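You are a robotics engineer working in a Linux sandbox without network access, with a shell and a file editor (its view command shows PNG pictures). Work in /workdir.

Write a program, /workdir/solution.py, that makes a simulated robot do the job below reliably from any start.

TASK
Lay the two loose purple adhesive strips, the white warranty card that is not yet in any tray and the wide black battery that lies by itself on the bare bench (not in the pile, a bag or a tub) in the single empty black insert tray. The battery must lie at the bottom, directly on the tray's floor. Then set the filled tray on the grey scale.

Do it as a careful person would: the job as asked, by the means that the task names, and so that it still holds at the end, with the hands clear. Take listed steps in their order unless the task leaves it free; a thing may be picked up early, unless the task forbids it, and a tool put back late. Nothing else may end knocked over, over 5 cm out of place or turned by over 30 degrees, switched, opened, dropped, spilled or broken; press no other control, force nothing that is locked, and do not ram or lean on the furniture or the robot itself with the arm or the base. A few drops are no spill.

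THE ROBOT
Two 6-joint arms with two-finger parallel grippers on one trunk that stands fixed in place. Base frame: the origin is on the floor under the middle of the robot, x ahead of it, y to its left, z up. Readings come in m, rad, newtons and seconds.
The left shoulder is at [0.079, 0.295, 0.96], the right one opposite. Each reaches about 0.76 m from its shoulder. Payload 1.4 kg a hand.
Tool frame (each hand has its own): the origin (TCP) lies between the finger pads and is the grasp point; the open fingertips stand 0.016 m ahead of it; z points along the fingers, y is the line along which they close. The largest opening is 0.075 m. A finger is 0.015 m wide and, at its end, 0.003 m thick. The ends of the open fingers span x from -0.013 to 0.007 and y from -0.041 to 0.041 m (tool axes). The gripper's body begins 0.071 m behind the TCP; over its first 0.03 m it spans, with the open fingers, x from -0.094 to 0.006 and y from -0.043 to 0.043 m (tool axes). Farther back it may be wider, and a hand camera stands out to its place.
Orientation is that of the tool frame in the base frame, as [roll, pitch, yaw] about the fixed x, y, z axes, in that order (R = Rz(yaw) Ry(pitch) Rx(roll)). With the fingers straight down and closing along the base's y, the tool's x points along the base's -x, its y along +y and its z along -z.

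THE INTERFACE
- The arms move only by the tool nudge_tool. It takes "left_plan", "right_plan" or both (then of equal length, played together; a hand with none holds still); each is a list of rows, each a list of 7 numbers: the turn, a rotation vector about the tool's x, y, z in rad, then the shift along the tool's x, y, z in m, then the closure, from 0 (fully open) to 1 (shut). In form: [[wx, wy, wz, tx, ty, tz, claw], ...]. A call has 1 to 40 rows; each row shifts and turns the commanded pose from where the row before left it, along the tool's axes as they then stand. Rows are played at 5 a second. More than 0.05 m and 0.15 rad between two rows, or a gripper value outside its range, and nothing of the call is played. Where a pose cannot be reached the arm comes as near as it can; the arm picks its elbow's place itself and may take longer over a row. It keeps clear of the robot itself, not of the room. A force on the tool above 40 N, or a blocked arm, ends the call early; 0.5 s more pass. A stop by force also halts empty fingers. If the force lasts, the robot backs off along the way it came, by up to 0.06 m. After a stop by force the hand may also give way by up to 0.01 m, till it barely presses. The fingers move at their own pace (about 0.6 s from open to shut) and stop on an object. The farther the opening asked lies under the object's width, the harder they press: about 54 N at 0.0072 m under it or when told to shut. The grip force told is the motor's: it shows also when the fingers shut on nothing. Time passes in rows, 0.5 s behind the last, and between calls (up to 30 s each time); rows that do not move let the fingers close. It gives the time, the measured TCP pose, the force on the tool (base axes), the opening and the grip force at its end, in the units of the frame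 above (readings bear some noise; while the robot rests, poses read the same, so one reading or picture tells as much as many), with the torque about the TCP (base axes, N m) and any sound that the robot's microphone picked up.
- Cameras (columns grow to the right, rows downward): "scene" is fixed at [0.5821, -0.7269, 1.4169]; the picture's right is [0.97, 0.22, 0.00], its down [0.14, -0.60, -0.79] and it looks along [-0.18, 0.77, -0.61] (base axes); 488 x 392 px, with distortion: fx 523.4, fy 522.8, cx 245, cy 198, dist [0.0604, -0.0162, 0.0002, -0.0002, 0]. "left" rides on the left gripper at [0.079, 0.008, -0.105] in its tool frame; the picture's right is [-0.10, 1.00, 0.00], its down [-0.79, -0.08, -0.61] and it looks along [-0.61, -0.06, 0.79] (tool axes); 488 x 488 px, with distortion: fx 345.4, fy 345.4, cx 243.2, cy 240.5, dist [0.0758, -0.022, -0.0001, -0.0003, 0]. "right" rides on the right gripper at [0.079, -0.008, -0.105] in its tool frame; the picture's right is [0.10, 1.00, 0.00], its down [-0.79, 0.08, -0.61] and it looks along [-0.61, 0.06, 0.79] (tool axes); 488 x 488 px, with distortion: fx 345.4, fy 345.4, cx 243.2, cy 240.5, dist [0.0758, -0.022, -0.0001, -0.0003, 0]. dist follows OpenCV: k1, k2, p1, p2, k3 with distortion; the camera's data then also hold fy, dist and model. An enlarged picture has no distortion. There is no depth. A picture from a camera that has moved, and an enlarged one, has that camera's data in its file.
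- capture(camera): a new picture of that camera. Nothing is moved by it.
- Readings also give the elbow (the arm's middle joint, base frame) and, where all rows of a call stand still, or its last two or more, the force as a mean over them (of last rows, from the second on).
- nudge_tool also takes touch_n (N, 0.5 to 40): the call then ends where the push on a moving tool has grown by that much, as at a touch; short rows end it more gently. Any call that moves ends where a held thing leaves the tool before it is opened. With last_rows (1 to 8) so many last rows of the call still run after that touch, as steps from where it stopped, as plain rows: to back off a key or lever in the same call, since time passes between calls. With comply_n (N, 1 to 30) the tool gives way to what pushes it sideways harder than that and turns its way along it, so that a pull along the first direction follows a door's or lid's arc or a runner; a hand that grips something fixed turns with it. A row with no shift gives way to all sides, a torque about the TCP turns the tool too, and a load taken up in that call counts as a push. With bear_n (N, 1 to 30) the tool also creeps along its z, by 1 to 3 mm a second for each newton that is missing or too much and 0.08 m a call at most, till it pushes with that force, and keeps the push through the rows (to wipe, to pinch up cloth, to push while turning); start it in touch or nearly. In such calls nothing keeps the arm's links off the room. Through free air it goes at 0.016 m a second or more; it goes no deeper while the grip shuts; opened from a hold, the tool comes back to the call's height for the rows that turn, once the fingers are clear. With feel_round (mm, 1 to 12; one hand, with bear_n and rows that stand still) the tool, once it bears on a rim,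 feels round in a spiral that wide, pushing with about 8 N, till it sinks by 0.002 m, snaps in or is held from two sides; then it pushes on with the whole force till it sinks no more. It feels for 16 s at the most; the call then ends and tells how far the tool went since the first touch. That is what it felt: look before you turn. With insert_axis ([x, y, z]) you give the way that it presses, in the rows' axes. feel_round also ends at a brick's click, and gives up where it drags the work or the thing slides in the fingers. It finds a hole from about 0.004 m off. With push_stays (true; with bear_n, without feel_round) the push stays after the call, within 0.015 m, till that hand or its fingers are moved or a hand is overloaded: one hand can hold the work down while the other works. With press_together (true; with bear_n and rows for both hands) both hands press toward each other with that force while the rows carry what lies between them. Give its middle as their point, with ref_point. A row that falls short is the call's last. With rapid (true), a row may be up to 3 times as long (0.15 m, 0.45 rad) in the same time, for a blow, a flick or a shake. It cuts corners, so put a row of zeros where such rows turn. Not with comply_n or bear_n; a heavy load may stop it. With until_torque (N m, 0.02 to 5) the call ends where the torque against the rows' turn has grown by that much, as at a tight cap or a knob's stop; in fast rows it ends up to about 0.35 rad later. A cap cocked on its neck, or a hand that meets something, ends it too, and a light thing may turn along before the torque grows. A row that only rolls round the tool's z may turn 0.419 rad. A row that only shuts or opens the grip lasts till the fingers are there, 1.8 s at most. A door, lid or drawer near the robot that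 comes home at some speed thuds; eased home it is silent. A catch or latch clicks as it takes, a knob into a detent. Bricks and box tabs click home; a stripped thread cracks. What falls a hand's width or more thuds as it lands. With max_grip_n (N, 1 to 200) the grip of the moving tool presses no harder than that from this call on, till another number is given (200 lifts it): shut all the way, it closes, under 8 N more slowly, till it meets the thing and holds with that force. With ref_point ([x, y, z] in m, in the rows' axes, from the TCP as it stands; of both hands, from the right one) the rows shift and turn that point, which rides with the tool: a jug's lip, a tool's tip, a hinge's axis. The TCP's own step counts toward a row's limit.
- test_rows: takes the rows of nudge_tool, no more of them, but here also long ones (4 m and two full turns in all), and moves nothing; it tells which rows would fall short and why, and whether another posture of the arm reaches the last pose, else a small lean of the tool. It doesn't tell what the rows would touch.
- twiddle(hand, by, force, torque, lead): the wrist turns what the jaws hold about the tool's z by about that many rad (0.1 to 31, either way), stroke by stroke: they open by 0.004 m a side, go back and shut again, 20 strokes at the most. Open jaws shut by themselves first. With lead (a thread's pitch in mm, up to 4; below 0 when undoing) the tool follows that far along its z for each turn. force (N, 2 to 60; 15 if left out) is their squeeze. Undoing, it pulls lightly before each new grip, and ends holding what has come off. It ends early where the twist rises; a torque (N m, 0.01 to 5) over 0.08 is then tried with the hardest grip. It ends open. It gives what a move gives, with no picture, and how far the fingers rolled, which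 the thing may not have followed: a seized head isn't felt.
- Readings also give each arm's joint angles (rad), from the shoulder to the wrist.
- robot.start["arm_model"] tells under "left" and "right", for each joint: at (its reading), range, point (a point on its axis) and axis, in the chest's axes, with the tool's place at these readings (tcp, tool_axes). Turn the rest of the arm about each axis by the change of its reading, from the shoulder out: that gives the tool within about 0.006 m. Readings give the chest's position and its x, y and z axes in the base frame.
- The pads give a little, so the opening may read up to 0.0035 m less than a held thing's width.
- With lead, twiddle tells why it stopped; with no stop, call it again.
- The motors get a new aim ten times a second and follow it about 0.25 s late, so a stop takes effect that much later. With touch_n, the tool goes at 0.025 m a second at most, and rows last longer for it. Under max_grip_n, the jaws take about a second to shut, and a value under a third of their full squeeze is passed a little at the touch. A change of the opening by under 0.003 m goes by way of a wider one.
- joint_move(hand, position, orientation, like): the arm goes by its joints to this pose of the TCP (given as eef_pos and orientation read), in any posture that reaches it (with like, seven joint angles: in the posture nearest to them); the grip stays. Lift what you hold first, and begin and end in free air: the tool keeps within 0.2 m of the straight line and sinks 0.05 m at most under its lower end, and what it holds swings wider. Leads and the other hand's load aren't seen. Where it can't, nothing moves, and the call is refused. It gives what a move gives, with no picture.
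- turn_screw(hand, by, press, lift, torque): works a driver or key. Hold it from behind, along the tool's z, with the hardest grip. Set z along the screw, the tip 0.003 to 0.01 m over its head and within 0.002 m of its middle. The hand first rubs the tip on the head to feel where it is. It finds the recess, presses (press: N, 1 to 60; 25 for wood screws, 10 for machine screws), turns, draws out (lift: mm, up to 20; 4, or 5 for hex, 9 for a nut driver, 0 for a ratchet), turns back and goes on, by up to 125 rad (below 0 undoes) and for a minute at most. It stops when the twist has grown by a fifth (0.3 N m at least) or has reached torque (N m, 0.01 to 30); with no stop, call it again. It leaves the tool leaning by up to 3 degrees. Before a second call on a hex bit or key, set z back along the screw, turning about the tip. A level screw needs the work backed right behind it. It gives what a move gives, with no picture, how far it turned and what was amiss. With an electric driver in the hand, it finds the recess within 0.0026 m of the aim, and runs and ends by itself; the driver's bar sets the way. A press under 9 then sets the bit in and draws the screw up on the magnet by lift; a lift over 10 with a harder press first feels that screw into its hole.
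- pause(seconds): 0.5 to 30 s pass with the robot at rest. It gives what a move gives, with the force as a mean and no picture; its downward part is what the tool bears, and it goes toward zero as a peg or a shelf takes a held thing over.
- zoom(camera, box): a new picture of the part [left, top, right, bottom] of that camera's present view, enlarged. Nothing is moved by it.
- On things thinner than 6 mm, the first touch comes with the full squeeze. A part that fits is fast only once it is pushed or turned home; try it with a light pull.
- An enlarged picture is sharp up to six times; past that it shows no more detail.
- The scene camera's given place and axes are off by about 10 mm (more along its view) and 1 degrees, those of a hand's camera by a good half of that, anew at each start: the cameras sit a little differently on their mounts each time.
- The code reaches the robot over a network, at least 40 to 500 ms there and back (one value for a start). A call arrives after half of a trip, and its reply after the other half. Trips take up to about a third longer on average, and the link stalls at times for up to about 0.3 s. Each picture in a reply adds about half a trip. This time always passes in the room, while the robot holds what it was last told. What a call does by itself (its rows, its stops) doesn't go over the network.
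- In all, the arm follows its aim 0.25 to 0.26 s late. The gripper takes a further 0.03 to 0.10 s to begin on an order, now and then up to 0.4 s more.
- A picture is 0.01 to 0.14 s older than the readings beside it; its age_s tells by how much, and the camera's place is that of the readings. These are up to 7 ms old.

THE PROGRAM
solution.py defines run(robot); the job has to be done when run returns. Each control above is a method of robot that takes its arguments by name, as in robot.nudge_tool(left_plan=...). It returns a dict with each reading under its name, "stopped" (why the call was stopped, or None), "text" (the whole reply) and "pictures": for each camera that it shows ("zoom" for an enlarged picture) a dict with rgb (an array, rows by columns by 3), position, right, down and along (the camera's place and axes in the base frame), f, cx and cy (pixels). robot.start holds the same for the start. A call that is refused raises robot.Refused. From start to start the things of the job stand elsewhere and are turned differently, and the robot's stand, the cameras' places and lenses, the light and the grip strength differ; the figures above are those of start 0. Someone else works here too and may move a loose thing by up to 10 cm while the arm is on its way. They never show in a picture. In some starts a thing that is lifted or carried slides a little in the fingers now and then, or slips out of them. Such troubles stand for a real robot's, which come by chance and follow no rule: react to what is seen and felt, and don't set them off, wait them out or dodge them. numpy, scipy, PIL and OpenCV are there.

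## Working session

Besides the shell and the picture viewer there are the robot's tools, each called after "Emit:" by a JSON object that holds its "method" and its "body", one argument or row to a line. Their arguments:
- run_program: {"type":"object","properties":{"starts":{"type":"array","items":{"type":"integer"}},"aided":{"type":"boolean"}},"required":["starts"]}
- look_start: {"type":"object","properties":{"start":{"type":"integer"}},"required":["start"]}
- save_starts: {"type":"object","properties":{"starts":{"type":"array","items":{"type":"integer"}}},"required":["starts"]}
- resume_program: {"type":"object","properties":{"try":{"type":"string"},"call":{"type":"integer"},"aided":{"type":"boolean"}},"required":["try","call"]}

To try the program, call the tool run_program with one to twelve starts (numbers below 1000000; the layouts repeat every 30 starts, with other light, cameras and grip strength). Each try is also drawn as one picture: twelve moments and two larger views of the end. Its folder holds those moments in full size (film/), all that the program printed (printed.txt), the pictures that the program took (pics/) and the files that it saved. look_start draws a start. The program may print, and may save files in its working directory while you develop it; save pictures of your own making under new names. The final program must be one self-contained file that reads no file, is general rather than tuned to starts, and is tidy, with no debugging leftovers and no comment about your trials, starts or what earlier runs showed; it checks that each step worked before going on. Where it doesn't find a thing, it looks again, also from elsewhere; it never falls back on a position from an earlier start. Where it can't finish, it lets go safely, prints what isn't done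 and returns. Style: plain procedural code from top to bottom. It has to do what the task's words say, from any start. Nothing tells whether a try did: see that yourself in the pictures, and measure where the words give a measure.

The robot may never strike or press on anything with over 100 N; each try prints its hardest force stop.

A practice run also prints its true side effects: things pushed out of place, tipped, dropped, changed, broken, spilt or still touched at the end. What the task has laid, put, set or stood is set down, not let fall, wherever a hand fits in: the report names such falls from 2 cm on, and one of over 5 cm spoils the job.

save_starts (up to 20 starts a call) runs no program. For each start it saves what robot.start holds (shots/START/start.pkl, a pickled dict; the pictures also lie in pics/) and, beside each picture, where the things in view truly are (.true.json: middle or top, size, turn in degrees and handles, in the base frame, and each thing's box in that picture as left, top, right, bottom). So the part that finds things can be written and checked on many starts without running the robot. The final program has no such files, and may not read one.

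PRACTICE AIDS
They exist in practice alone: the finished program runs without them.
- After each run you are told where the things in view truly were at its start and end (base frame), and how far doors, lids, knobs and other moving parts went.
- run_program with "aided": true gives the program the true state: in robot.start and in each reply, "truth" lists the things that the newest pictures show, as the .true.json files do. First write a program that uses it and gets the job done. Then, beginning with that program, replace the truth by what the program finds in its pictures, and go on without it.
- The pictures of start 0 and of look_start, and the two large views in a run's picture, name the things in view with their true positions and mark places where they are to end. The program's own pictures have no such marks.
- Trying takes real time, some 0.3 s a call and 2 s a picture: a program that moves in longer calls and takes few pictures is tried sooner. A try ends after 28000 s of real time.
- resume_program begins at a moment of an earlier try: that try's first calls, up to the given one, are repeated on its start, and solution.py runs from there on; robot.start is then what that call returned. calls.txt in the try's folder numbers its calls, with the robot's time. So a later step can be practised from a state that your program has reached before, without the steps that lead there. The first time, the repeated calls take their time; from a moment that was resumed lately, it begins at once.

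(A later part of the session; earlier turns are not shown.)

View /workdir/view/scene0.png

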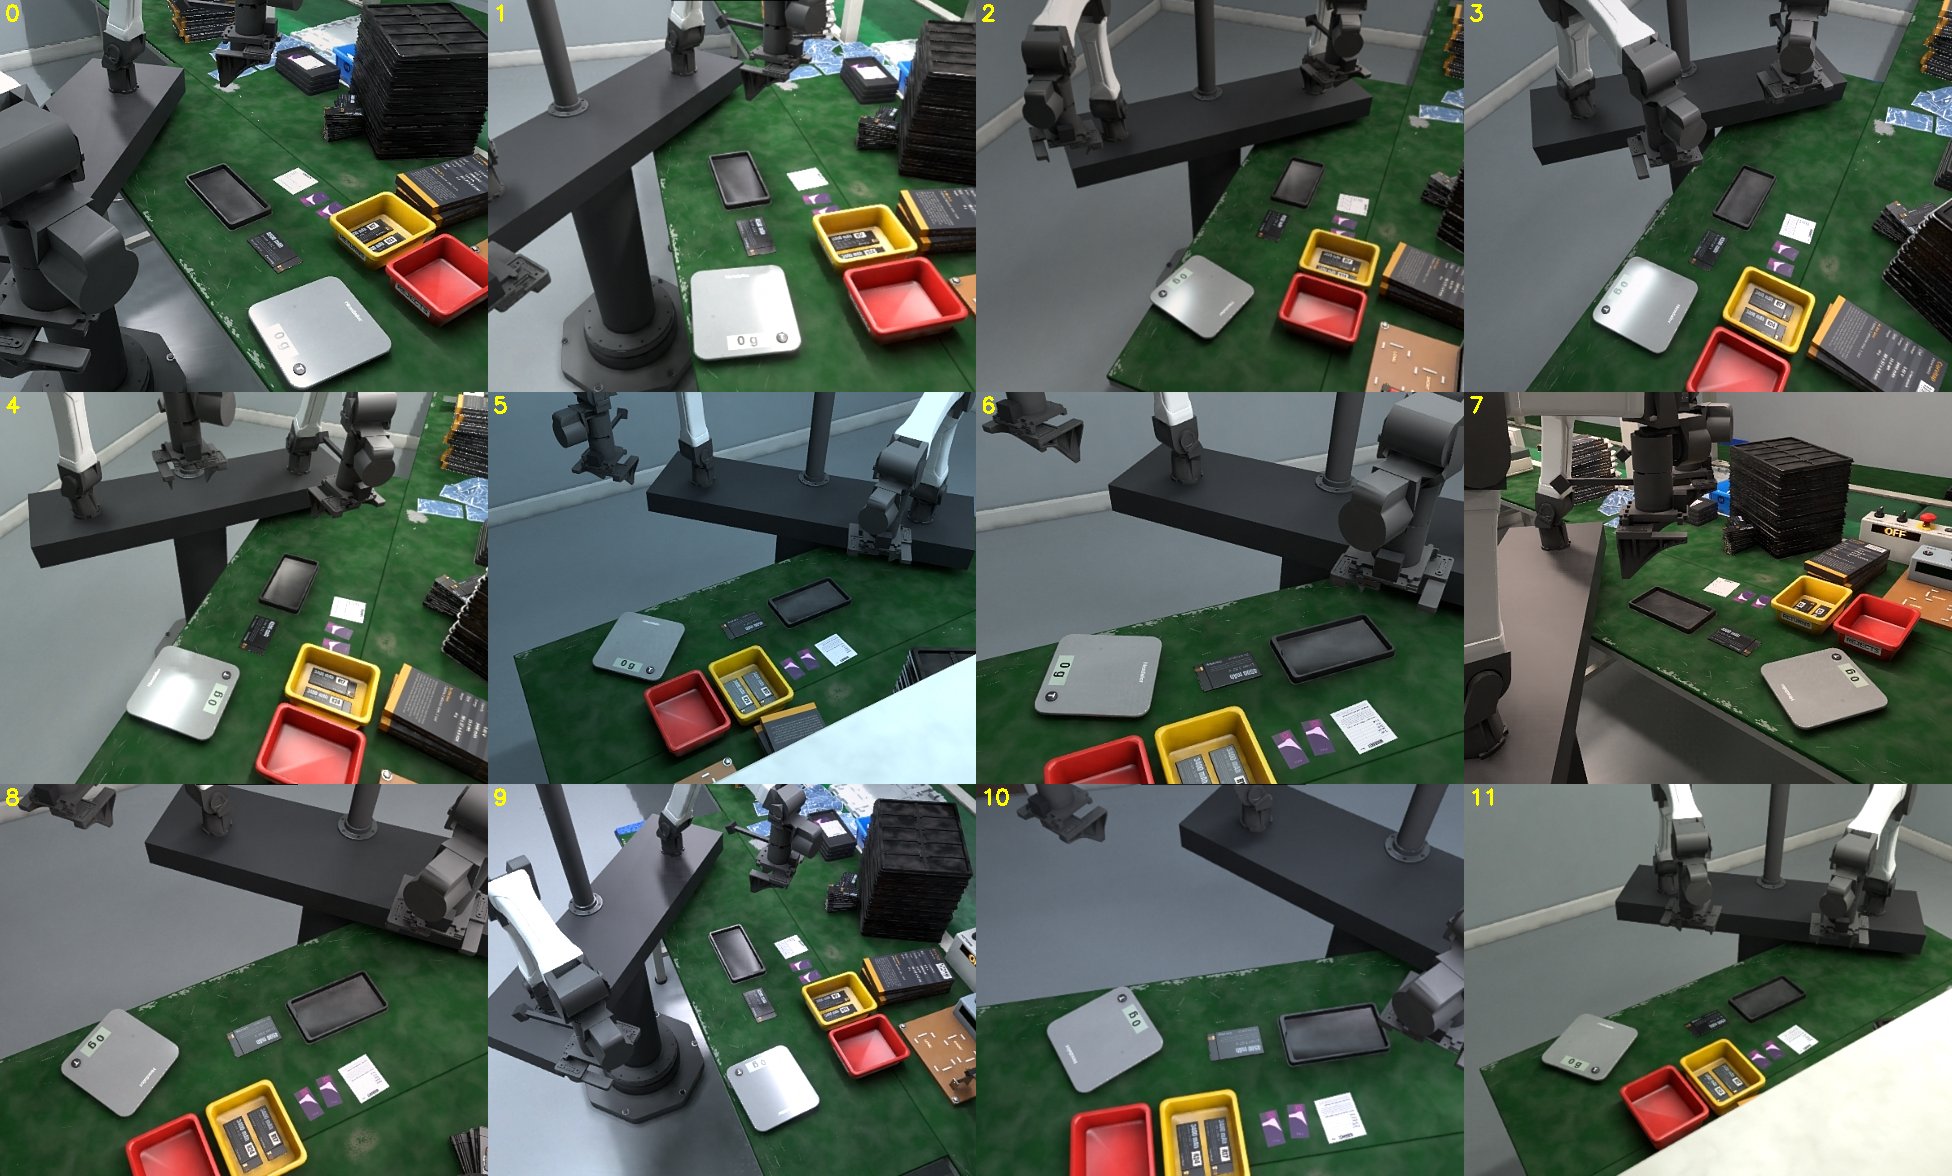

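```bash
cd /workdir; cat > tools/list.py <<'E'
import json,numpy as np,pickle,sys
other=set()
for s in range(int(sys.argv[1]),int(sys.argv[2])):
    T={}
    for c in ['scene','left','right']:
        for t in json.load(open(f'/workdir/shots/{s}/pics/000_{c}.true.json'))['things']:
            k=(t['name'],tuple(t.get('centre',t.get('top',[0]))))
            T.setdefault(k,(t,[]))[1].append(c[0])
    out=[]
    for (n,c),(t,cs) in sorted(T.items()):
        if n in('phone battery','insert'): continue
        if 'own_corners' in t:
            o=np.array(t['own_corners']); e1=o[1]-o[0]; e2=o[2]-o[1]
            out.append(f"{n.split()[-1]} {c[0]:.3f},{c[1]:.3f} {np.linalg.norm(e1)*1000:.0f}x{np.linalg.norm(e2)*1000:.0f} y{np.degrees(np.arctan2(e2[1],e2[0])):.0f}")
        elif 'size' in t and 'yaw' in t: out.append(f"{n.split()[-1]} {c[0]:.3f},{c[1]:.3f} {[int(round(1000*x)) for x in t['size']]} y{t['yaw']:.0f} z{t['foot_top_z'][0]}")
        else: other.add(json.dumps(t))
    d=pickle.load(open(f'/workdir/shots/{s}/start.pkl','rb'))
    print(s,' | '.join(out), d['pictures']['scene']['position'])
for o in list(other)[:10]: print(o)
E
python3 tools/list.py 0 40
```

```text
0 strip 0.534,0.110 31x56 y40 | strip 0.569,0.081 30x57 y49 | scale 0.574,-0.218 [160, 170, 18] y-52 z0.76 | tray 0.361,0.078 [187, 100, 14] y-45 z0.76 | card 0.488,0.163 65x73 y50 | battery 0.481,-0.057 [98, 56, 4] y-45 z0.76 [ 0.5821 -0.7269  1.4169]
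1 strip 0.534,0.110 31x56 y40 | strip 0.569,0.081 30x57 y49 | scale 0.552,-0.223 [160, 170, 18] y38 z0.76 | tray 0.361,0.078 [187, 100, 14] y-45 z0.76 | card 0.488,0.163 65x73 y50 | battery 0.481,-0.057 [98, 56, 4] y-45 z0.76 [ 0.7856 -0.636   1.3911]
2 strip 0.498,0.145 30x56 y39 | strip 0.534,0.117 30x56 y49 | scale 0.583,-0.254 [160, 170, 18] y-61 z0.76 | tray 0.325,0.113 [187, 100, 14] y-45 z0.76 | card 0.452,0.198 64x72 y50 | battery 0.445,-0.021 [98, 56, 4] y-45 z0.76 [ 1.2408 -0.4747  1.6475]
3 strip 0.569,0.074 30x55 y39 | strip 0.605,0.046 30x55 y49 | scale 0.599,-0.251 [160, 170, 18] y-43 z0.76 | tray 0.396,0.042 [187, 100, 14] y-45 z0.76 | tub 0.697,-0.025 [125, 150, 50] y-45 z0.76 | card 0.523,0.127 64x72 y50 | battery 0.516,-0.092 [98, 56, 4] y-45 z0.76 [ 0.9396 -0.208   1.5182]
4 strip 0.569,0.145 30x55 y39 | strip 0.605,0.117 30x56 y49 | scale 0.593,-0.206 [160, 170, 18] y138 z0.76 | tray 0.396,0.113 [187, 100, 14] y-45 z0.76 | card 0.523,0.198 64x72 y50 | battery 0.516,-0.021 [98, 56, 4] y-45 z0.76 [ 1.0077 -0.2519  1.4207]
5 strip 0.534,0.110 31x56 y40 | strip 0.569,0.081 30x57 y49 | scale 0.616,-0.255 [160, 170, 18] y90 z0.76 | tray 0.361,0.078 [187, 100, 14] y-45 z0.76 | tub 0.661,0.011 [125, 150, 50] y-45 z0.76 | battery 0.559,0.424 [58, 38, 5] y-56 z0.76 | battery 0.561,0.422 [58, 38, 5] y-57 z0.764 | battery 0.564,0.416 [58, 38, 5] y-67 z0.791 | battery 0.571,0.417 [58, 38, 5] y-60 z0.769 | card 0.488,0.163 65x73 y50 | battery 0.481,-0.057 [98, 56, 4] y-45 z0.76 [1.2833 0.166  1.6729]
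6 strip 0.498,0.145 30x56 y39 | strip 0.534,0.117 30x56 y49 | scale 0.542,-0.191 [160, 170, 18] y23 z0.76 | tray 0.325,0.113 [187, 100, 14] y-45 z0.76 | card 0.452,0.198 64x72 y50 | battery 0.445,-0.021 [98, 56, 4] y-45 z0.76 [0.9401 0.2134 1.3945]
7 strip 0.499,0.145 30x56 y39 | strip 0.534,0.117 30x56 y49 | scale 0.569,-0.184 [160, 170, 18] y101 z0.76 | tray 0.325,0.113 [187, 100, 14] y-45 z0.76 | card 0.453,0.198 64x72 y50 | battery 0.445,-0.021 [98, 56, 4] y-45 z0.76 [ 0.3198 -0.7351  1.3192]
8 strip 0.534,0.110 30x55 y39 | strip 0.569,0.082 29x56 y49 | scale 0.617,-0.271 [160, 170, 18] y-13 z0.76 | tray 0.361,0.078 [187, 100, 14] y-45 z0.76 | card 0.488,0.163 64x72 y50 | battery 0.481,-0.056 [98, 56, 4] y-45 z0.76 [0.84   0.0612 1.6194]
9 strip 0.534,0.110 30x55 y39 | strip 0.569,0.082 29x56 y49 | scale 0.591,-0.261 [160, 170, 18] y-130 z0.76 | tray 0.361,0.078 [187, 100, 14] y-45 z0.76 | card 0.488,0.163 64x72 y50 | battery 0.481,-0.056 [98, 56, 4] y-45 z0.76 [ 0.7151 -0.7864  1.8363]
10 strip 0.534,0.110 30x55 y39 | strip 0.569,0.082 29x56 y49 | scale 0.612,-0.254 [160, 170, 18] y-111 z0.76 | tray 0.361,0.078 [187, 100, 14] y-45 z0.76 | battery 0.564,0.416 [58, 38, 5] y-67 z0.791 | battery 0.564,0.419 [58, 38, 5] y-75 z0.805 | battery 0.566,0.415 [58, 38, 5] y-67 z0.787 | battery 0.567,0.419 [58, 38, 5] y-74 z0.8 | battery 0.567,0.421 [58, 38, 5] y-81 z0.819 | battery 0.569,0.420 [58, 38, 5] y-73 z0.796 | battery 0.570,0.422 [58, 38, 5] y-81 z0.814 | battery 0.572,0.422 [58, 38, 5] y-80 z0.809 | card 0.488,0.163 64x72 y50 | battery 0.481,-0.056 [98, 56, 4] y-45 z0.76 [0.7999 0.1693 1.5941]
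11 strip 0.569,0.074 30x55 y39 | strip 0.605,0.046 30x55 y49 | scale 0.651,-0.332 [160, 170, 18] y78 z0.76 | tray 0.396,0.042 [187, 100, 14] y-45 z0.76 | tub 0.697,-0.025 [125, 150, 50] y-45 z0.76 | battery 0.595,0.388 [58, 38, 5] y-56 z0.76 | battery 0.597,0.387 [58, 38, 5] y-57 z0.764 | card 0.523,0.127 64x72 y50 | battery 0.516,-0.092 [98, 56, 4] y-45 z0.76 [1.4204 0.0681 1.6345]
12 strip 0.534,0.181 30x57 y39 | strip 0.569,0.152 30x57 y49 | scale 0.583,-0.173 [160, 170, 18] y76 z0.76 | tray 0.361,0.149 [187, 100, 14] y-45 z0.76 | card 0.488,0.234 65x72 y51 | battery 0.481,0.014 [98, 56, 4] y-45 z0.76 [1.0491 0.1139 1.3737]
13 strip 0.498,0.145 30x56 y39 | strip 0.534,0.117 30x56 y49 | scale 0.634,-0.225 [160, 170, 18] y-132 z0.76 | tray 0.325,0.113 [187, 100, 14] y-45 z0.76 | card 0.452,0.198 64x72 y50 | battery 0.445,-0.021 [98, 56, 4] y-45 z0.76 [ 0.3727 -0.6499  1.5975]
14 strip 0.569,0.074 30x55 y39 | strip 0.605,0.046 30x56 y50 | scale 0.687,-0.343 [160, 170, 18] y121 z0.76 | tray 0.396,0.043 [187, 100, 14] y-45 z0.76 | card 0.523,0.127 64x72 y51 | battery 0.516,-0.092 [98, 56, 4] y-45 z0.76 [ 1.0794 -0.2818  1.5204]
15 strip 0.499,0.145 30x56 y39 | strip 0.534,0.117 30x56 y49 | scale 0.593,-0.281 [160, 170, 18] y64 z0.76 | tray 0.325,0.113 [187, 100, 14] y-45 z0.76 | card 0.453,0.198 64x72 y50 | battery 0.445,-0.021 [98, 56, 4] y-45 z0.76 [ 0.8714 -0.4483  1.5218]
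16 strip 0.534,0.110 30x55 y39 | strip 0.569,0.082 29x56 y49 | scale 0.660,-0.303 [160, 170, 18] y-55 z0.76 | tray 0.361,0.078 [187, 100, 14] y-45 z0.76 | card 0.488,0.163 64x72 y50 | battery 0.481,-0.056 [98, 56, 4] y-45 z0.76 [ 1.0233 -0.2064  1.5481]
17 strip 0.534,0.110 31x56 y40 | strip 0.569,0.081 30x57 y49 | scale 0.610,-0.285 [160, 170, 18] y-104 z0.76 | tray 0.361,0.078 [187, 100, 14] y-45 z0.76 | tub 0.661,0.011 [125, 150, 50] y-45 z0.76 | card 0.488,0.163 65x73 y50 | battery 0.481,-0.057 [98, 56, 4] y-45 z0.76 [ 0.9207 -0.524   1.4528]
18 strip 0.534,0.110 31x56 y40 | strip 0.569,0.081 30x57 y49 | scale 0.653,-0.274 [160, 170, 18] y34 z0.76 | tray 0.361,0.078 [187, 100, 14] y-45 z0.76 | tub 0.661,0.011 [125, 150, 50] y-45 z0.76 | card 0.488,0.163 65x73 y50 | battery 0.481,-0.057 [98, 56, 4] y-45 z0.76 [ 1.1506 -0.0482  1.4051]
19 strip 0.534,0.181 30x57 y39 | strip 0.569,0.152 30x57 y49 | scale 0.631,-0.195 [160, 170, 18] y100 z0.76 | tray 0.361,0.149 [187, 100, 14] y-45 z0.76 | card 0.488,0.234 65x72 y51 | battery 0.481,0.014 [98, 56, 4] y-45 z0.76 [ 1.2012 -0.1171  1.8304]
20 strip 0.534,0.110 31x56 y40 | strip 0.569,0.081 30x57 y49 | scale 0.610,-0.258 [160, 170, 18] y-162 z0.76 | tray 0.361,0.078 [187, 100, 14] y-45 z0.76 | tub 0.661,0.011 [125, 150, 50] y-45 z0.76 | card 0.488,0.163 65x73 y50 | battery 0.481,-0.057 [98, 56, 4] y-45 z0.76 [ 0.9302 -0.0409  1.5851]
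21 strip 0.569,0.074 30x55 y39 | strip 0.605,0.046 30x56 y50 | scale 0.656,-0.274 [160, 170, 18] y116 z0.76 | tray 0.396,0.043 [187, 100, 14] y-45 z0.76 | card 0.523,0.127 64x72 y51 | battery 0.516,-0.092 [98, 56, 4] y-45 z0.76 [ 0.6038 -0.8368  1.4471]
22 strip 0.569,0.074 30x55 y39 | strip 0.605,0.046 30x55 y49 | scale 0.637,-0.316 [160, 170, 18] y-121 z0.76 | tray 0.396,0.042 [187, 100, 14] y-45 z0.76 | card 0.523,0.127 64x72 y50 | battery 0.516,-0.092 [98, 56, 4] y-45 z0.76 [1.061  0.0045 1.4864]
23 strip 0.498,0.145 30x56 y39 | strip 0.534,0.117 30x56 y49 | scale 0.605,-0.189 [160, 170, 18] y134 z0.76 | tray 0.325,0.113 [187, 100, 14] y-45 z0.76 | tub 0.626,0.046 [125, 150, 50] y-45 z0.76 | card 0.452,0.198 64x72 y50 | battery 0.445,-0.021 [98, 56, 4] y-45 z0.76 [ 0.9147 -0.2113  1.5372]
24 strip 0.534,0.110 31x56 y40 | strip 0.569,0.081 30x57 y49 | scale 0.580,-0.266 [160, 170, 18] y-132 z0.76 | tray 0.361,0.078 [187, 100, 14] y-45 z0.76 | card 0.488,0.163 65x73 y50 | battery 0.481,-0.057 [98, 56, 4] y-45 z0.76 [0.9828 0.0418 1.4817]
25 strip 0.569,0.074 30x55 y39 | strip 0.605,0.046 30x55 y49 | scale 0.645,-0.279 [160, 170, 18] y136 z0.76 | tray 0.396,0.042 [187, 100, 14] y-45 z0.76 | card 0.523,0.127 64x72 y50 | battery 0.516,-0.092 [98, 56, 4] y-45 z0.76 [ 1.1289 -0.2162  1.3797]
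26 strip 0.534,0.110 31x56 y40 | strip 0.569,0.081 30x57 y49 | scale 0.642,-0.320 [160, 170, 18] y-52 z0.76 | tray 0.361,0.078 [187, 100, 14] y-45 z0.76 | card 0.488,0.163 65x73 y50 | battery 0.481,-0.057 [98, 56, 4] y-45 z0.76 [ 0.7084 -0.6508  1.554 ]
27 strip 0.605,0.110 30x56 y39 | strip 0.640,0.082 30x56 y49 | scale 0.719,-0.276 [160, 170, 18] y-150 z0.76 | tray 0.431,0.078 [187, 100, 14] y-45 z0.76 | card 0.559,0.163 64x72 y50 | battery 0.552,-0.056 [98, 56, 4] y-45 z0.76 [ 1.1403 -0.0384  1.5002]
28 strip 0.534,0.110 30x55 y39 | strip 0.569,0.082 29x56 y49 | scale 0.600,-0.222 [160, 170, 18] y-17 z0.76 | tray 0.361,0.078 [187, 100, 14] y-45 z0.76 | card 0.488,0.163 64x72 y50 | battery 0.481,-0.056 [98, 56, 4] y-45 z0.76 [ 0.8693 -0.4037  1.5205]
29 strip 0.569,0.145 30x55 y39 | strip 0.605,0.117 30x56 y49 | scale 0.668,-0.234 [160, 170, 18] y-145 z0.76 | tray 0.396,0.113 [187, 100, 14] y-45 z0.76 | card 0.523,0.198 64x72 y50 | battery 0.516,-0.021 [98, 56, 4] y-45 z0.76 [0.9163 0.135  1.5556]
30 strip 0.534,0.110 31x56 y40 | strip 0.569,0.081 30x57 y49 | scale 0.574,-0.218 [160, 170, 18] y-52 z0.76 | tray 0.361,0.078 [187, 100, 14] y-45 z0.76 | tub 0.661,0.011 [125, 150, 50] y-45 z0.76 | card 0.488,0.163 65x73 y50 | battery 0.481,-0.057 [98, 56, 4] y-45 z0.76 [ 0.9235 -0.023   1.5282]
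31 strip 0.534,0.110 30x55 y39 | strip 0.569,0.082 29x56 y49 | scale 0.552,-0.223 [160, 170, 18] y38 z0.76 | tray 0.361,0.078 [187, 100, 14] y-45 z0.76 | card 0.488,0.163 64x72 y50 | battery 0.481,-0.056 [98, 56, 4] y-45 z0.76 [ 0.5149 -0.7355  1.4346]
32 strip 0.499,0.145 30x56 y39 | strip 0.534,0.117 30x56 y49 | scale 0.583,-0.255 [160, 170, 18] y-61 z0.76 | tray 0.325,0.113 [187, 100, 14] y-45 z0.76 | card 0.453,0.198 64x72 y50 | battery 0.445,-0.021 [98, 56, 4] y-45 z0.76 [ 1.0641 -0.0855  1.3923]
33 strip 0.569,0.074 30x55 y39 | strip 0.605,0.046 30x55 y49 | scale 0.599,-0.251 [160, 170, 18] y-43 z0.76 | tray 0.396,0.042 [187, 100, 14] y-45 z0.76 | tub 0.697,-0.025 [125, 150, 50] y-45 z0.76 | card 0.523,0.127 64x72 y50 | battery 0.516,-0.092 [98, 56, 4] y-45 z0.76 [ 1.037  -0.4038  1.3278]
34 strip 0.569,0.145 30x55 y39 | strip 0.605,0.117 30x55 y49 | scale 0.593,-0.206 [160, 170, 18] y138 z0.76 | tray 0.396,0.113 [187, 100, 14] y-45 z0.76 | card 0.523,0.198 64x72 y50 | battery 0.516,-0.021 [98, 56, 4] y-45 z0.76 [ 0.8775 -0.319   1.5526]
35 strip 0.534,0.110 30x55 y39 | strip 0.569,0.082 29x56 y49 | scale 0.616,-0.255 [160, 170, 18] y90 z0.76 | tray 0.361,0.078 [187, 100, 14] y-45 z0.76 | card 0.488,0.163 64x72 y50 | battery 0.481,-0.056 [98, 56, 4] y-45 z0.76 [ 0.5815 -0.634   1.6079]
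36 strip 0.499,0.145 30x56 y39 | strip 0.534,0.117 30x56 y49 | scale 0.542,-0.192 [160, 170, 18] y23 z0.76 | tray 0.325,0.113 [187, 100, 14] y-45 z0.76 | card 0.453,0.198 64x72 y50 | battery 0.445,-0.021 [98, 56, 4] y-45 z0.76 [ 0.9913 -0.2882  1.4057]
37 strip 0.498,0.145 30x56 y39 | strip 0.534,0.117 30x56 y49 | scale 0.569,-0.184 [160, 170, 18] y101 z0.76 | tray 0.325,0.113 [187, 100, 14] y-45 z0.76 | battery 0.528,0.454 [58, 38, 5] y-75 z0.805 | battery 0.532,0.455 [58, 38, 5] y-74 z0.8 | battery 0.532,0.456 [58, 38, 5] y-81 z0.819 | battery 0.534,0.457 [58, 38, 5] y-81 z0.814 | card 0.452,0.198 64x72 y50 | battery 0.445,-0.021 [98, 56, 4] y-45 z0.76 [0.885  0.1904 1.5332]
38 strip 0.534,0.110 31x56 y40 | strip 0.569,0.081 30x57 y49 | scale 0.617,-0.272 [160, 170, 18] y-14 z0.76 | tray 0.361,0.078 [187, 100, 14] y-45 z0.76 | card 0.488,0.163 65x73 y50 | battery 0.481,-0.057 [98, 56, 4] y-45 z0.76 [ 0.9377 -0.4816  1.4968]
39 strip 0.534,0.110 31x56 y40 | strip 0.569,0.081 30x57 y49 | scale 0.591,-0.262 [160, 170, 18] y-130 z0.76 | tray 0.361,0.078 [187, 100, 14] y-45 z0.76 | battery 0.564,0.416 [58, 38, 5] y-67 z0.791 | battery 0.564,0.419 [58, 38, 5] y-75 z0.805 | battery 0.566,0.415 [58, 38, 5] y-67 z0.787 | battery 0.567,0.419 [58, 38, 5] y-74 z0.8 | battery 0.567,0.421 [58, 38, 5] y-81 z0.819 | battery 0.570,0.422 [58, 38, 5] y-81 z0.814 | battery 0.572,0.422 [58, 38, 5] y-80 z0.809 | card 0.488,0.163 65x73 y50 | battery 0.481,-0.057 [98, 56, 4] y-45 z0.76 [1.0564 0.1069 1.3125]
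{"name": "check scale tare button", "centre": [0.594, -0.332, 0.779], "handles": [[0.594, -0.332, 0.781]], "moves": "slides", "axis": [0.0, 0.0, -1.0], "now": -0.0, "shut_open": [0.0, 0.002], "box": [137, 305, 146, 314]}
{"name": "check scale tare button", "centre": [0.537, -0.32, 0.779], "handles": [[0.537, -0.32, 0.781]], "moves": "slides", "axis": [0.0, 0.0, -1.0], "now": -0.0, "shut_open": [0.0, 0.002], "box": [193, 273, 201, 281]}
{"name": "check scale tare button", "centre": [0.59, -0.212, 0.779], "handles": [[0.59, -0.212, 0.781]], "moves": "slides", "axis": [0.0, 0.0, -1.0], "now": -0.0, "shut_open": [0.0, 0.002], "box": [142, 241, 151, 250]}
{"name": "check scale tare button", "centre": [0.557, -0.297, 0.779], "handles": [[0.557, -0.297, 0.781]], "moves": "slides", "axis": [0.0, 0.0, -1.0], "now": -0.0, "shut_open": [0.0, 0.002], "box": [111, 271, 120, 279]}
{"name": "check scale tare button", "centre": [0.557, -0.328, 0.779], "handles": [[0.557, -0.328, 0.781]], "moves": "slides", "axis": [0.0, 0.0, -1.0], "now": -0.0, "shut_open": [0.0, 0.002], "box": [125, 233, 135, 241]}
{"name": "check scale tare button", "centre": [0.594, -0.332, 0.779], "handles": [[0.594, -0.332, 0.781]], "moves": "slides", "axis": [0.0, 0.0, -1.0], "now": -0.0, "shut_open": [0.0, 0.002], "box": [139, 311, 151, 321]}
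{"name": "check scale tare button", "centre": [0.625, -0.399, 0.779], "handles": [[0.625, -0.399, 0.781]], "moves": "slides", "axis": [0.0, 0.0, -1.0], "now": -0.0, "shut_open": [0.0, 0.002], "box": [247, 362, 257, 372]}
{"name": "check scale tare button", "centre": [0.643, -0.249, 0.779], "handles": [[0.643, -0.249, 0.781]], "moves": "slides", "axis": [0.0, 0.0, -1.0], "now": -0.0, "shut_open": [0.0, 0.002], "box": [160, 250, 169, 257]}
{"name": "check scale tare button", "centre": [0.499, -0.262, 0.779], "handles": [[0.499, -0.262, 0.781]], "moves": "slides", "axis": [0.0, 0.0, -1.0], "now": -0.0, "shut_open": [0.0, 0.002], "box": [132, 247, 142, 255]}
{"name": "check scale tare button", "centre": [0.723, -0.294, 0.779], "handles": [[0.723, -0.294, 0.781]], "moves": "slides", "axis": [0.0, 0.0, -1.0], "now": -0.0, "shut_open": [0.0, 0.002], "box": [127, 283, 136, 289]}
```

View /workdir/view/scene12.png

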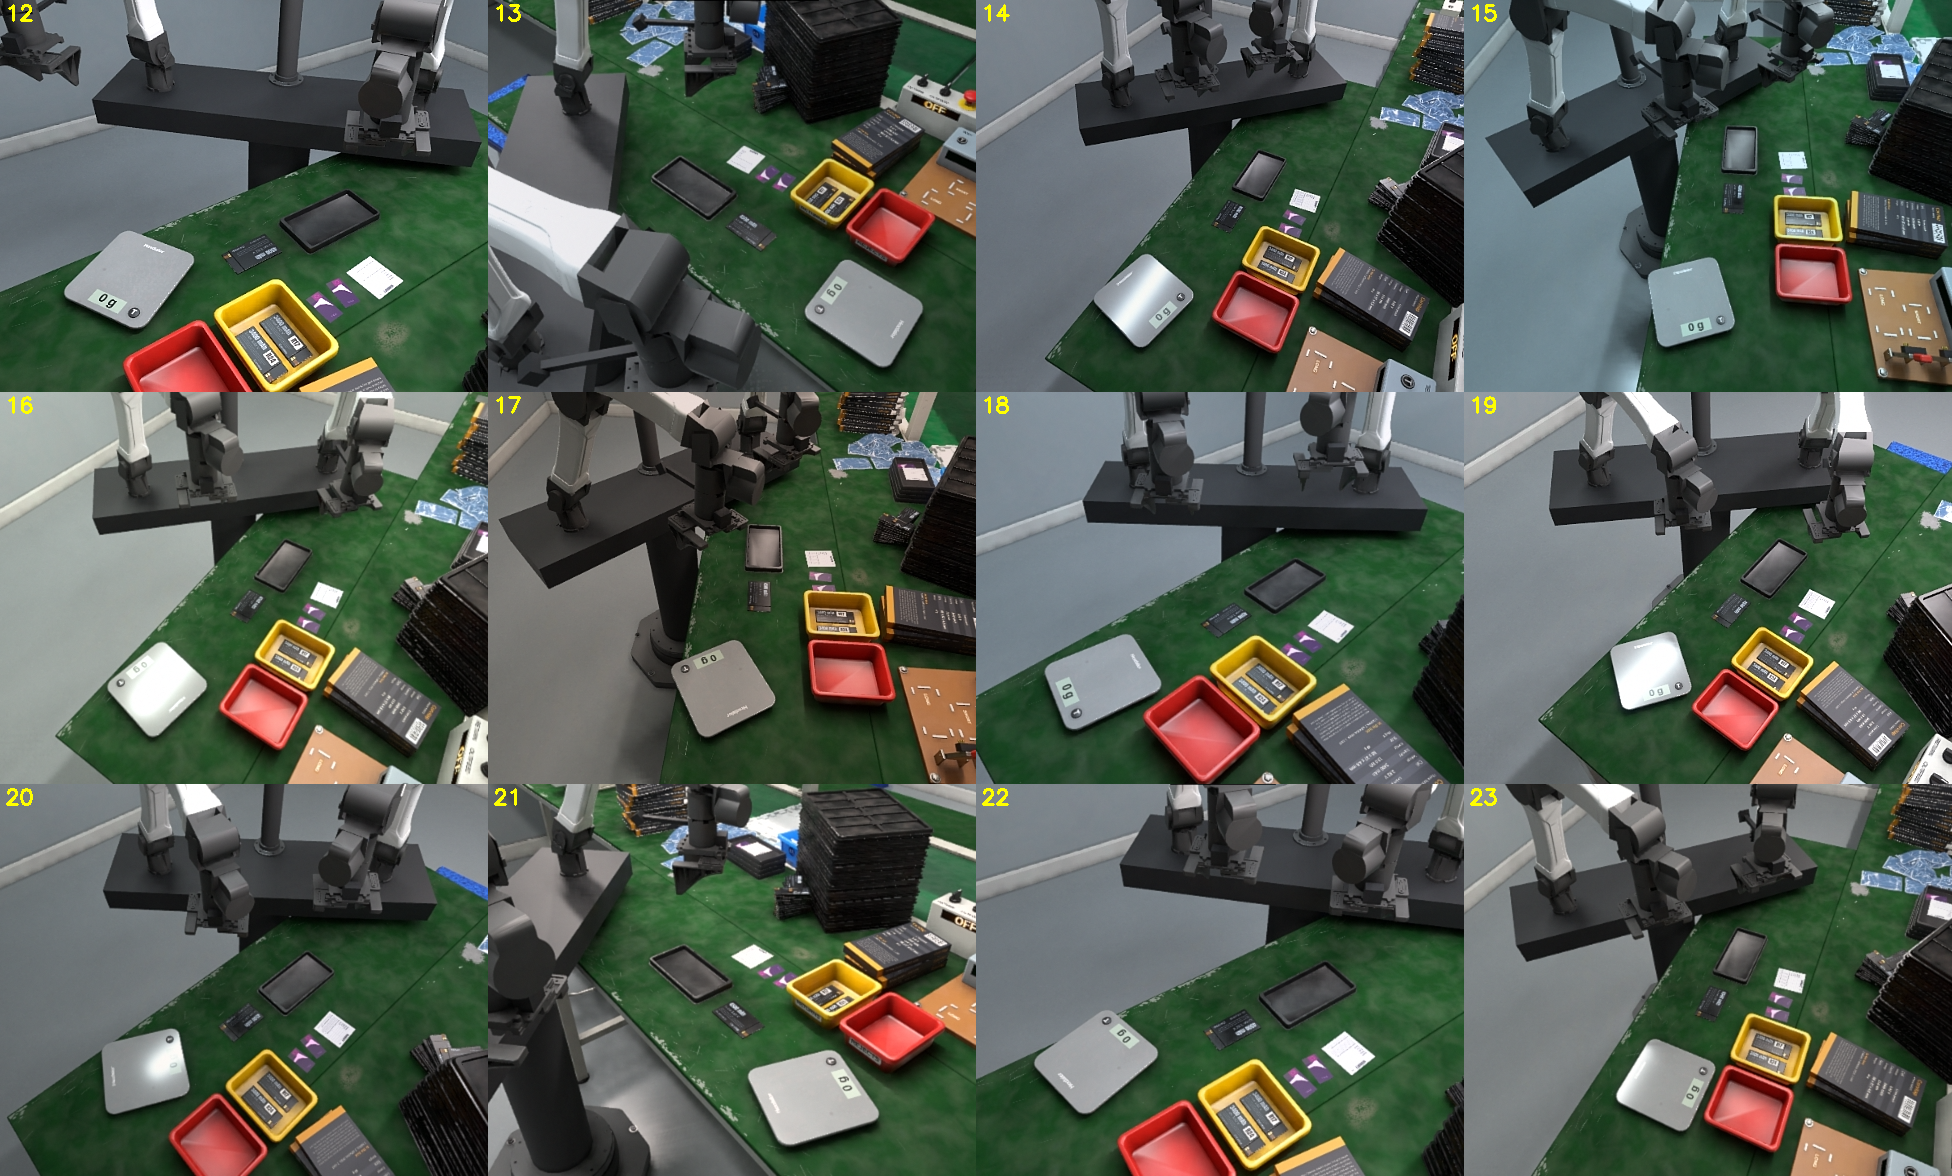

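View /workdir/view/scene24.png

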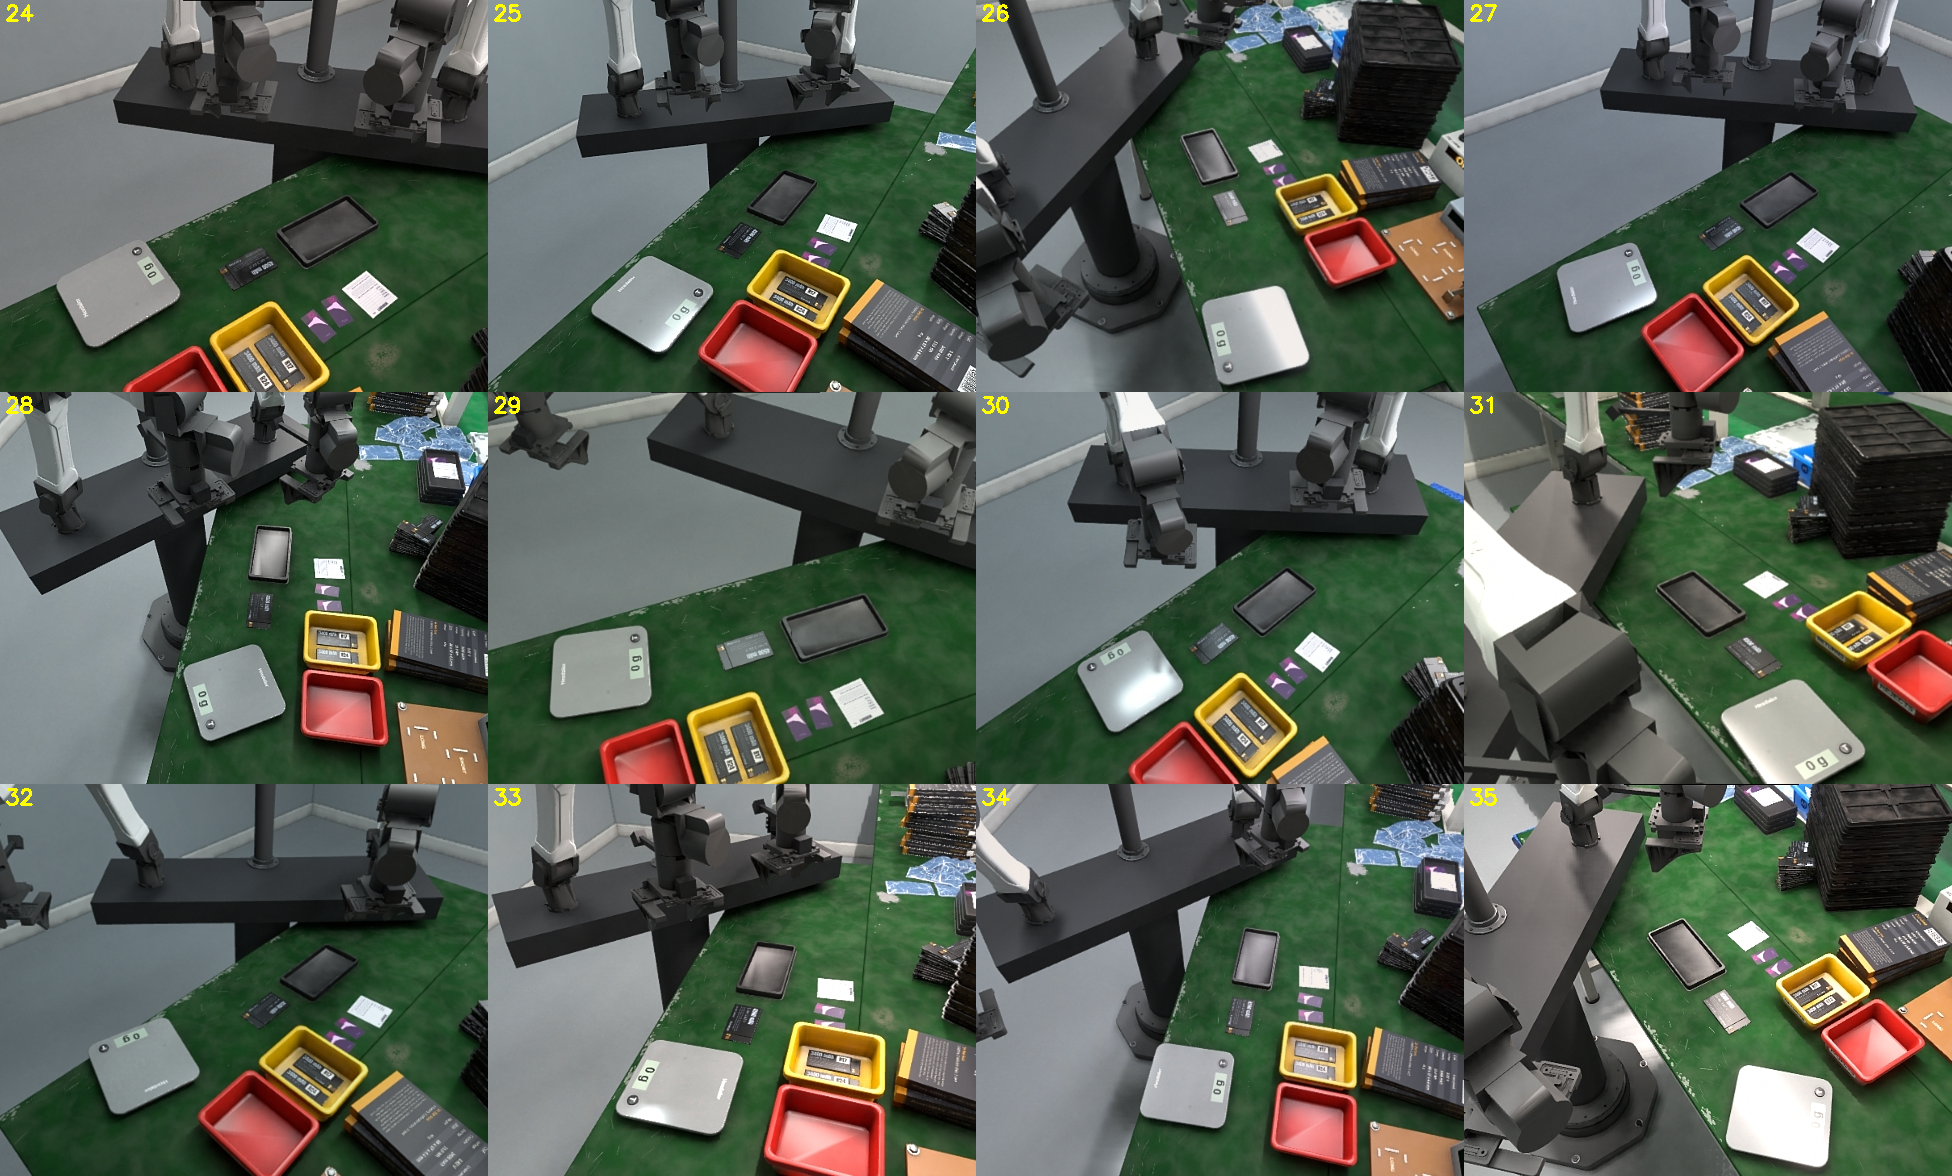

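```bash
cd /workdir; cat > solution.py <<'E'
import numpy as np, pickle
from scipy.spatial.transform import Rotation as Rot

def pose(r, h):
    return np.array(r[h+'_eef_pos']), Rot.from_euler('xyz', r[h+'_orientation']).as_matrix()

def toolR(head, tilt=0.0):
    return Rot.from_euler('z', head, degrees=True).as_matrix() @ Rot.from_euler('y', -tilt, degrees=True).as_matrix() @ np.diag([-1.,1,-1])

def rows_to(p0,R0,p1,R1,claw,step=0.03,turn=0.12):
    w = Rot.from_matrix(R0.T@R1).as_rotvec()
    n = int(max(1,np.ceil(np.linalg.norm(p1-p0)/step),np.ceil(np.linalg.norm(w)/turn)))
    rows=[];R=R0
    for i in range(n):
        rows.append([*map(float,w/n),*map(float,R.T@(p1-p0)/n),claw])
        R=R@Rot.from_rotvec(w/n).as_matrix()
    return rows

def run(robot):
    log=[robot.start]
    print([m for m in dir(robot) if not m.startswith('_')])
    p,R=pose(robot.start,'left')
    for k,(tp,hd,tl) in enumerate([((0.36,0.12,0.95),-45,-15),((0.42,0.16,0.93),-45,-15),((0.42,0.10,0.93),0,-15),((0.45,0.16,0.88),-45,0),((0.50,0.14,0.84),-45,15),((0.53,0.11,0.81),-45,25)]):
        tp=np.array(tp); TR=toolR(hd,tl)
        rows=rows_to(p,R,tp,TR,0.0)
        t=robot.test_rows(left_plan=rows); print('TEST',t['text'], [k for k in t])
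        r=robot.nudge_tool(left_plan=rows); print(r['text'], list(r['pictures']), [k for k in r])
        q,Q=pose(r,'left'); print('err',q-tp, np.degrees(Rot.from_matrix(TR.T@Q).as_rotvec()))
        log.append(r)
        p,R=tp,TR
        r=robot.capture(camera='left'); log.append(r); print(r['text'])
    r=robot.zoom(camera='left',box=[120,100,364,344]); log.append(r); print(r['text'])
    print({k:(v if k!='rgb' else v.shape) for k,v in r['pictures']['zoom'].items()})
    r=robot.zoom(camera='scene',box=[240,140,380,260]); log.append(r)
    print({k:(v if k!='rgb' else v.shape) for k,v in r['pictures']['zoom'].items()})
    pickle.dump(log,open('log.pkl','wb'))
E
```

```text
(no output)
```

Emit:
{"method": "run_program", "body": {
  "starts": [0],
  "aided": true
}}

```text
start 0: the program ran to its end; ended at 18 s after 20 calls; force stops 0; side effects: none; picture: runs/004_start0/film.png
truly, at the start (base frame, m): wide battery middle [0.481, -0.057, 0.762], turned -45.0 degrees; insert top [0.359, 0.079, 0.762], turned -45.0 degrees; adhesive strip middle [0.534, 0.11, 0.76], its own corners [[0.503, 0.104, 0.76], [0.522, 0.08, 0.76], [0.565, 0.116, 0.76], [0.546, 0.139, 0.76]], 100% lying open; adhesive strip middle [0.569, 0.081, 0.76], its own corners [[0.54, 0.07, 0.76], [0.562, 0.05, 0.76], [0.599, 0.093, 0.76], [0.576, 0.112, 0.76]], 100% lying open; warranty card middle [0.488, 0.163, 0.76], its own corners [[0.44, 0.156, 0.76], [0.489, 0.114, 0.76], [0.536, 0.17, 0.76], [0.487, 0.211, 0.76]], 100% lying open; insert tray middle [0.361, 0.078, 0.767], turned -45.0 degrees; check scale middle [0.574, -0.218, 0.769], turned -52.0 degrees; phone battery middle [0.566, 0.37, 0.821], turned -173.0 degrees; phone battery middle [0.568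, 0.37, 0.816], turned -170.0 degrees; phone battery middle [0.567, 0.366, 0.807], turned -165.0 degrees; phone battery middle [0.569, 0.369, 0.812], turned -169.0 degrees; phone battery middle [0.571, 0.367, 0.803], turned -164.0 degrees; phone battery middle [0.571, 0.367, 0.798], turned -163.0 degrees; phone battery middle [0.571, 0.363, 0.794], turned -156.0 degrees; phone battery middle [0.571, 0.361, 0.789], turned -157.0 degrees; phone battery middle [0.571, 0.359, 0.785], turned -157.0 degrees
truly, at the end (base frame, m): wide battery middle [0.481, -0.057, 0.762], turned -45.0 degrees; insert top [0.359, 0.079, 0.762], turned -45.0 degrees; adhesive strip middle [0.534, 0.11, 0.76], its own corners [[0.503, 0.104, 0.76], [0.522, 0.08, 0.76], [0.565, 0.116, 0.76], [0.546, 0.139, 0.76]], 100% lying open; adhesive strip middle [0.569, 0.081, 0.76], its own corners [[0.54, 0.07, 0.76], [0.562, 0.05, 0.76], [0.599, 0.093, 0.76], [0.576, 0.112, 0.76]], 100% lying open; warranty card middle [0.488, 0.163, 0.76], its own corners [[0.44, 0.156, 0.76], [0.489, 0.114, 0.76], [0.536, 0.17, 0.76], [0.487, 0.211, 0.76]], 100% lying open; insert tray middle [0.361, 0.078, 0.767], turned -45.0 degrees; check scale middle [0.574, -0.218, 0.769], turned -52.0 degrees; phone battery middle [0.645, 0.027, 0.765], turned 45.0 degrees; returns tub middle [0.661, 0.011, 0.785], turned -45.0 degrees; phone battery middle [0.677, -0.006, 0.765], turned 46.0 degrees; phone battery middle [0.571, 0.359, 0.785], turned -157.0 degrees; phone battery middle [0.571, 0.357, 0.776], turned -151.0 degrees; phone battery middle [0.571, 0.361, 0.789], turned -157.0 degrees; phone battery middle [0.571, 0.359, 0.78], turned -154.0 degrees; phone battery middle [0.571, 0.358, 0.771], turned -150.0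 degrees; phone battery middle [0.571, 0.363, 0.794], turned -156.0 degrees
est axes: [[1.0, 0.0, 0.0], [0.0, 1.0, 0.0], [0.0, 0.0, 1.0]] [] ['stopped', 'text', 'time_s', 'left_eef_pos', 'left_orientation', 'left_contact_force', 'left_moment', 'left_opening', 'left_grasp_force', 'left_joint angles', 'left_elbow', 'right_eef_pos', 'right_orientation', 'right_contact_force', 'right_moment', 'right_opening', 'right_grasp_force', 'right_joint angles', 'right_elbow', "left joints allow a turn about the tool's z of", 'chest position', 'chest axes', 'truth', 'pictures']
err [-0.0023  0.0332  0.0123] [ 6.71821537 -2.56690147 34.93471828]
taken
TEST every row is in reach ['stopped', 'text', 'every row is in reach', 'truth', 'pictures']
time_s: 15.9
left_eef_pos: [0.5131, 0.1333, 0.8272]
left_orientation: [3.056, 0.468, 1.705]
left_contact_force: [0.1, 1.2, 3.3]
left_moment: [0.12, 0.09, 0.07]
left_opening: 0.075
left_grasp_force: 0.1
left_joint angles: [0.298, 0.737, 0.0, 1.438, 0.677, 1.19, -1.061]
left_elbow: [0.2494, 0.2423, 1.1576]
right_eef_pos: [0.2713, -0.4483, 0.9619]
right_orientation: [-3.133, -0.012, -3.142]
right_contact_force: [0.4, 0.6, -0.2]
right_moment: [-0.02, 0.0, 0.01]
right_opening: 0.075
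right_grasp_force: 0.0
right_joint angles: [-0.518, 0.098, 0.0, 1.798, 1.253, 1.585, -0.52]
right_elbow: [0.0984, -0.3207, 1.2228]
left joints allow a turn about the tool's z of: [0.873, -3.142]
chest position: [0.0, 0.0002, 0.96]
chest axes: [[1.0, 0.0, 0.0], [0.0, 1.0, 0.0], [0.0, 0.0, 1.0]] [] ['stopped', 'text', 'time_s', 'left_eef_pos', 'left_orientation', 'left_contact_force', 'left_moment', 'left_opening', 'left_grasp_force', 'left_joint angles', 'left_elbow', 'right_eef_pos', 'right_orientation', 'right_contact_force', 'right_moment', 'right_opening', 'right_grasp_force', 'right_joint angles', 'right_elbow', "left joints allow a turn about the tool's z of", 'chest position', 'chest axes', 'truth', 'pictures']
err [-0.0169  0.0233  0.0172] [11.539471   -3.1786046  33.39851792]
taken
2.02 times; it has an f, cx and cy of its own
{'position': array([0.4957, 0.2508, 0.8838]), 'right': array([0.9892, 0.0848, 0.1196]), 'down': array([-0.07  , -0.4436,  0.8935]), 'along': array([ 0.1289, -0.8922, -0.4329]), 'f': 697.1, 'cx': 246.1, 'cy': 280.3, 'age_s': 0.117, 'rgb': (488, 488, 3)}
{'position': array([ 0.5821, -0.7269,  1.4169]), 'right': array([0.9748, 0.2231, 0.    ]), 'down': array([ 0.1365, -0.5965, -0.7909]), 'along': array([-0.1764,  0.771 , -0.6119]), 'f': 1707.1, 'cx': 32.8, 'cy': 189.2, 'age_s': 0.126, 'rgb': (392, 488, 3)}
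```

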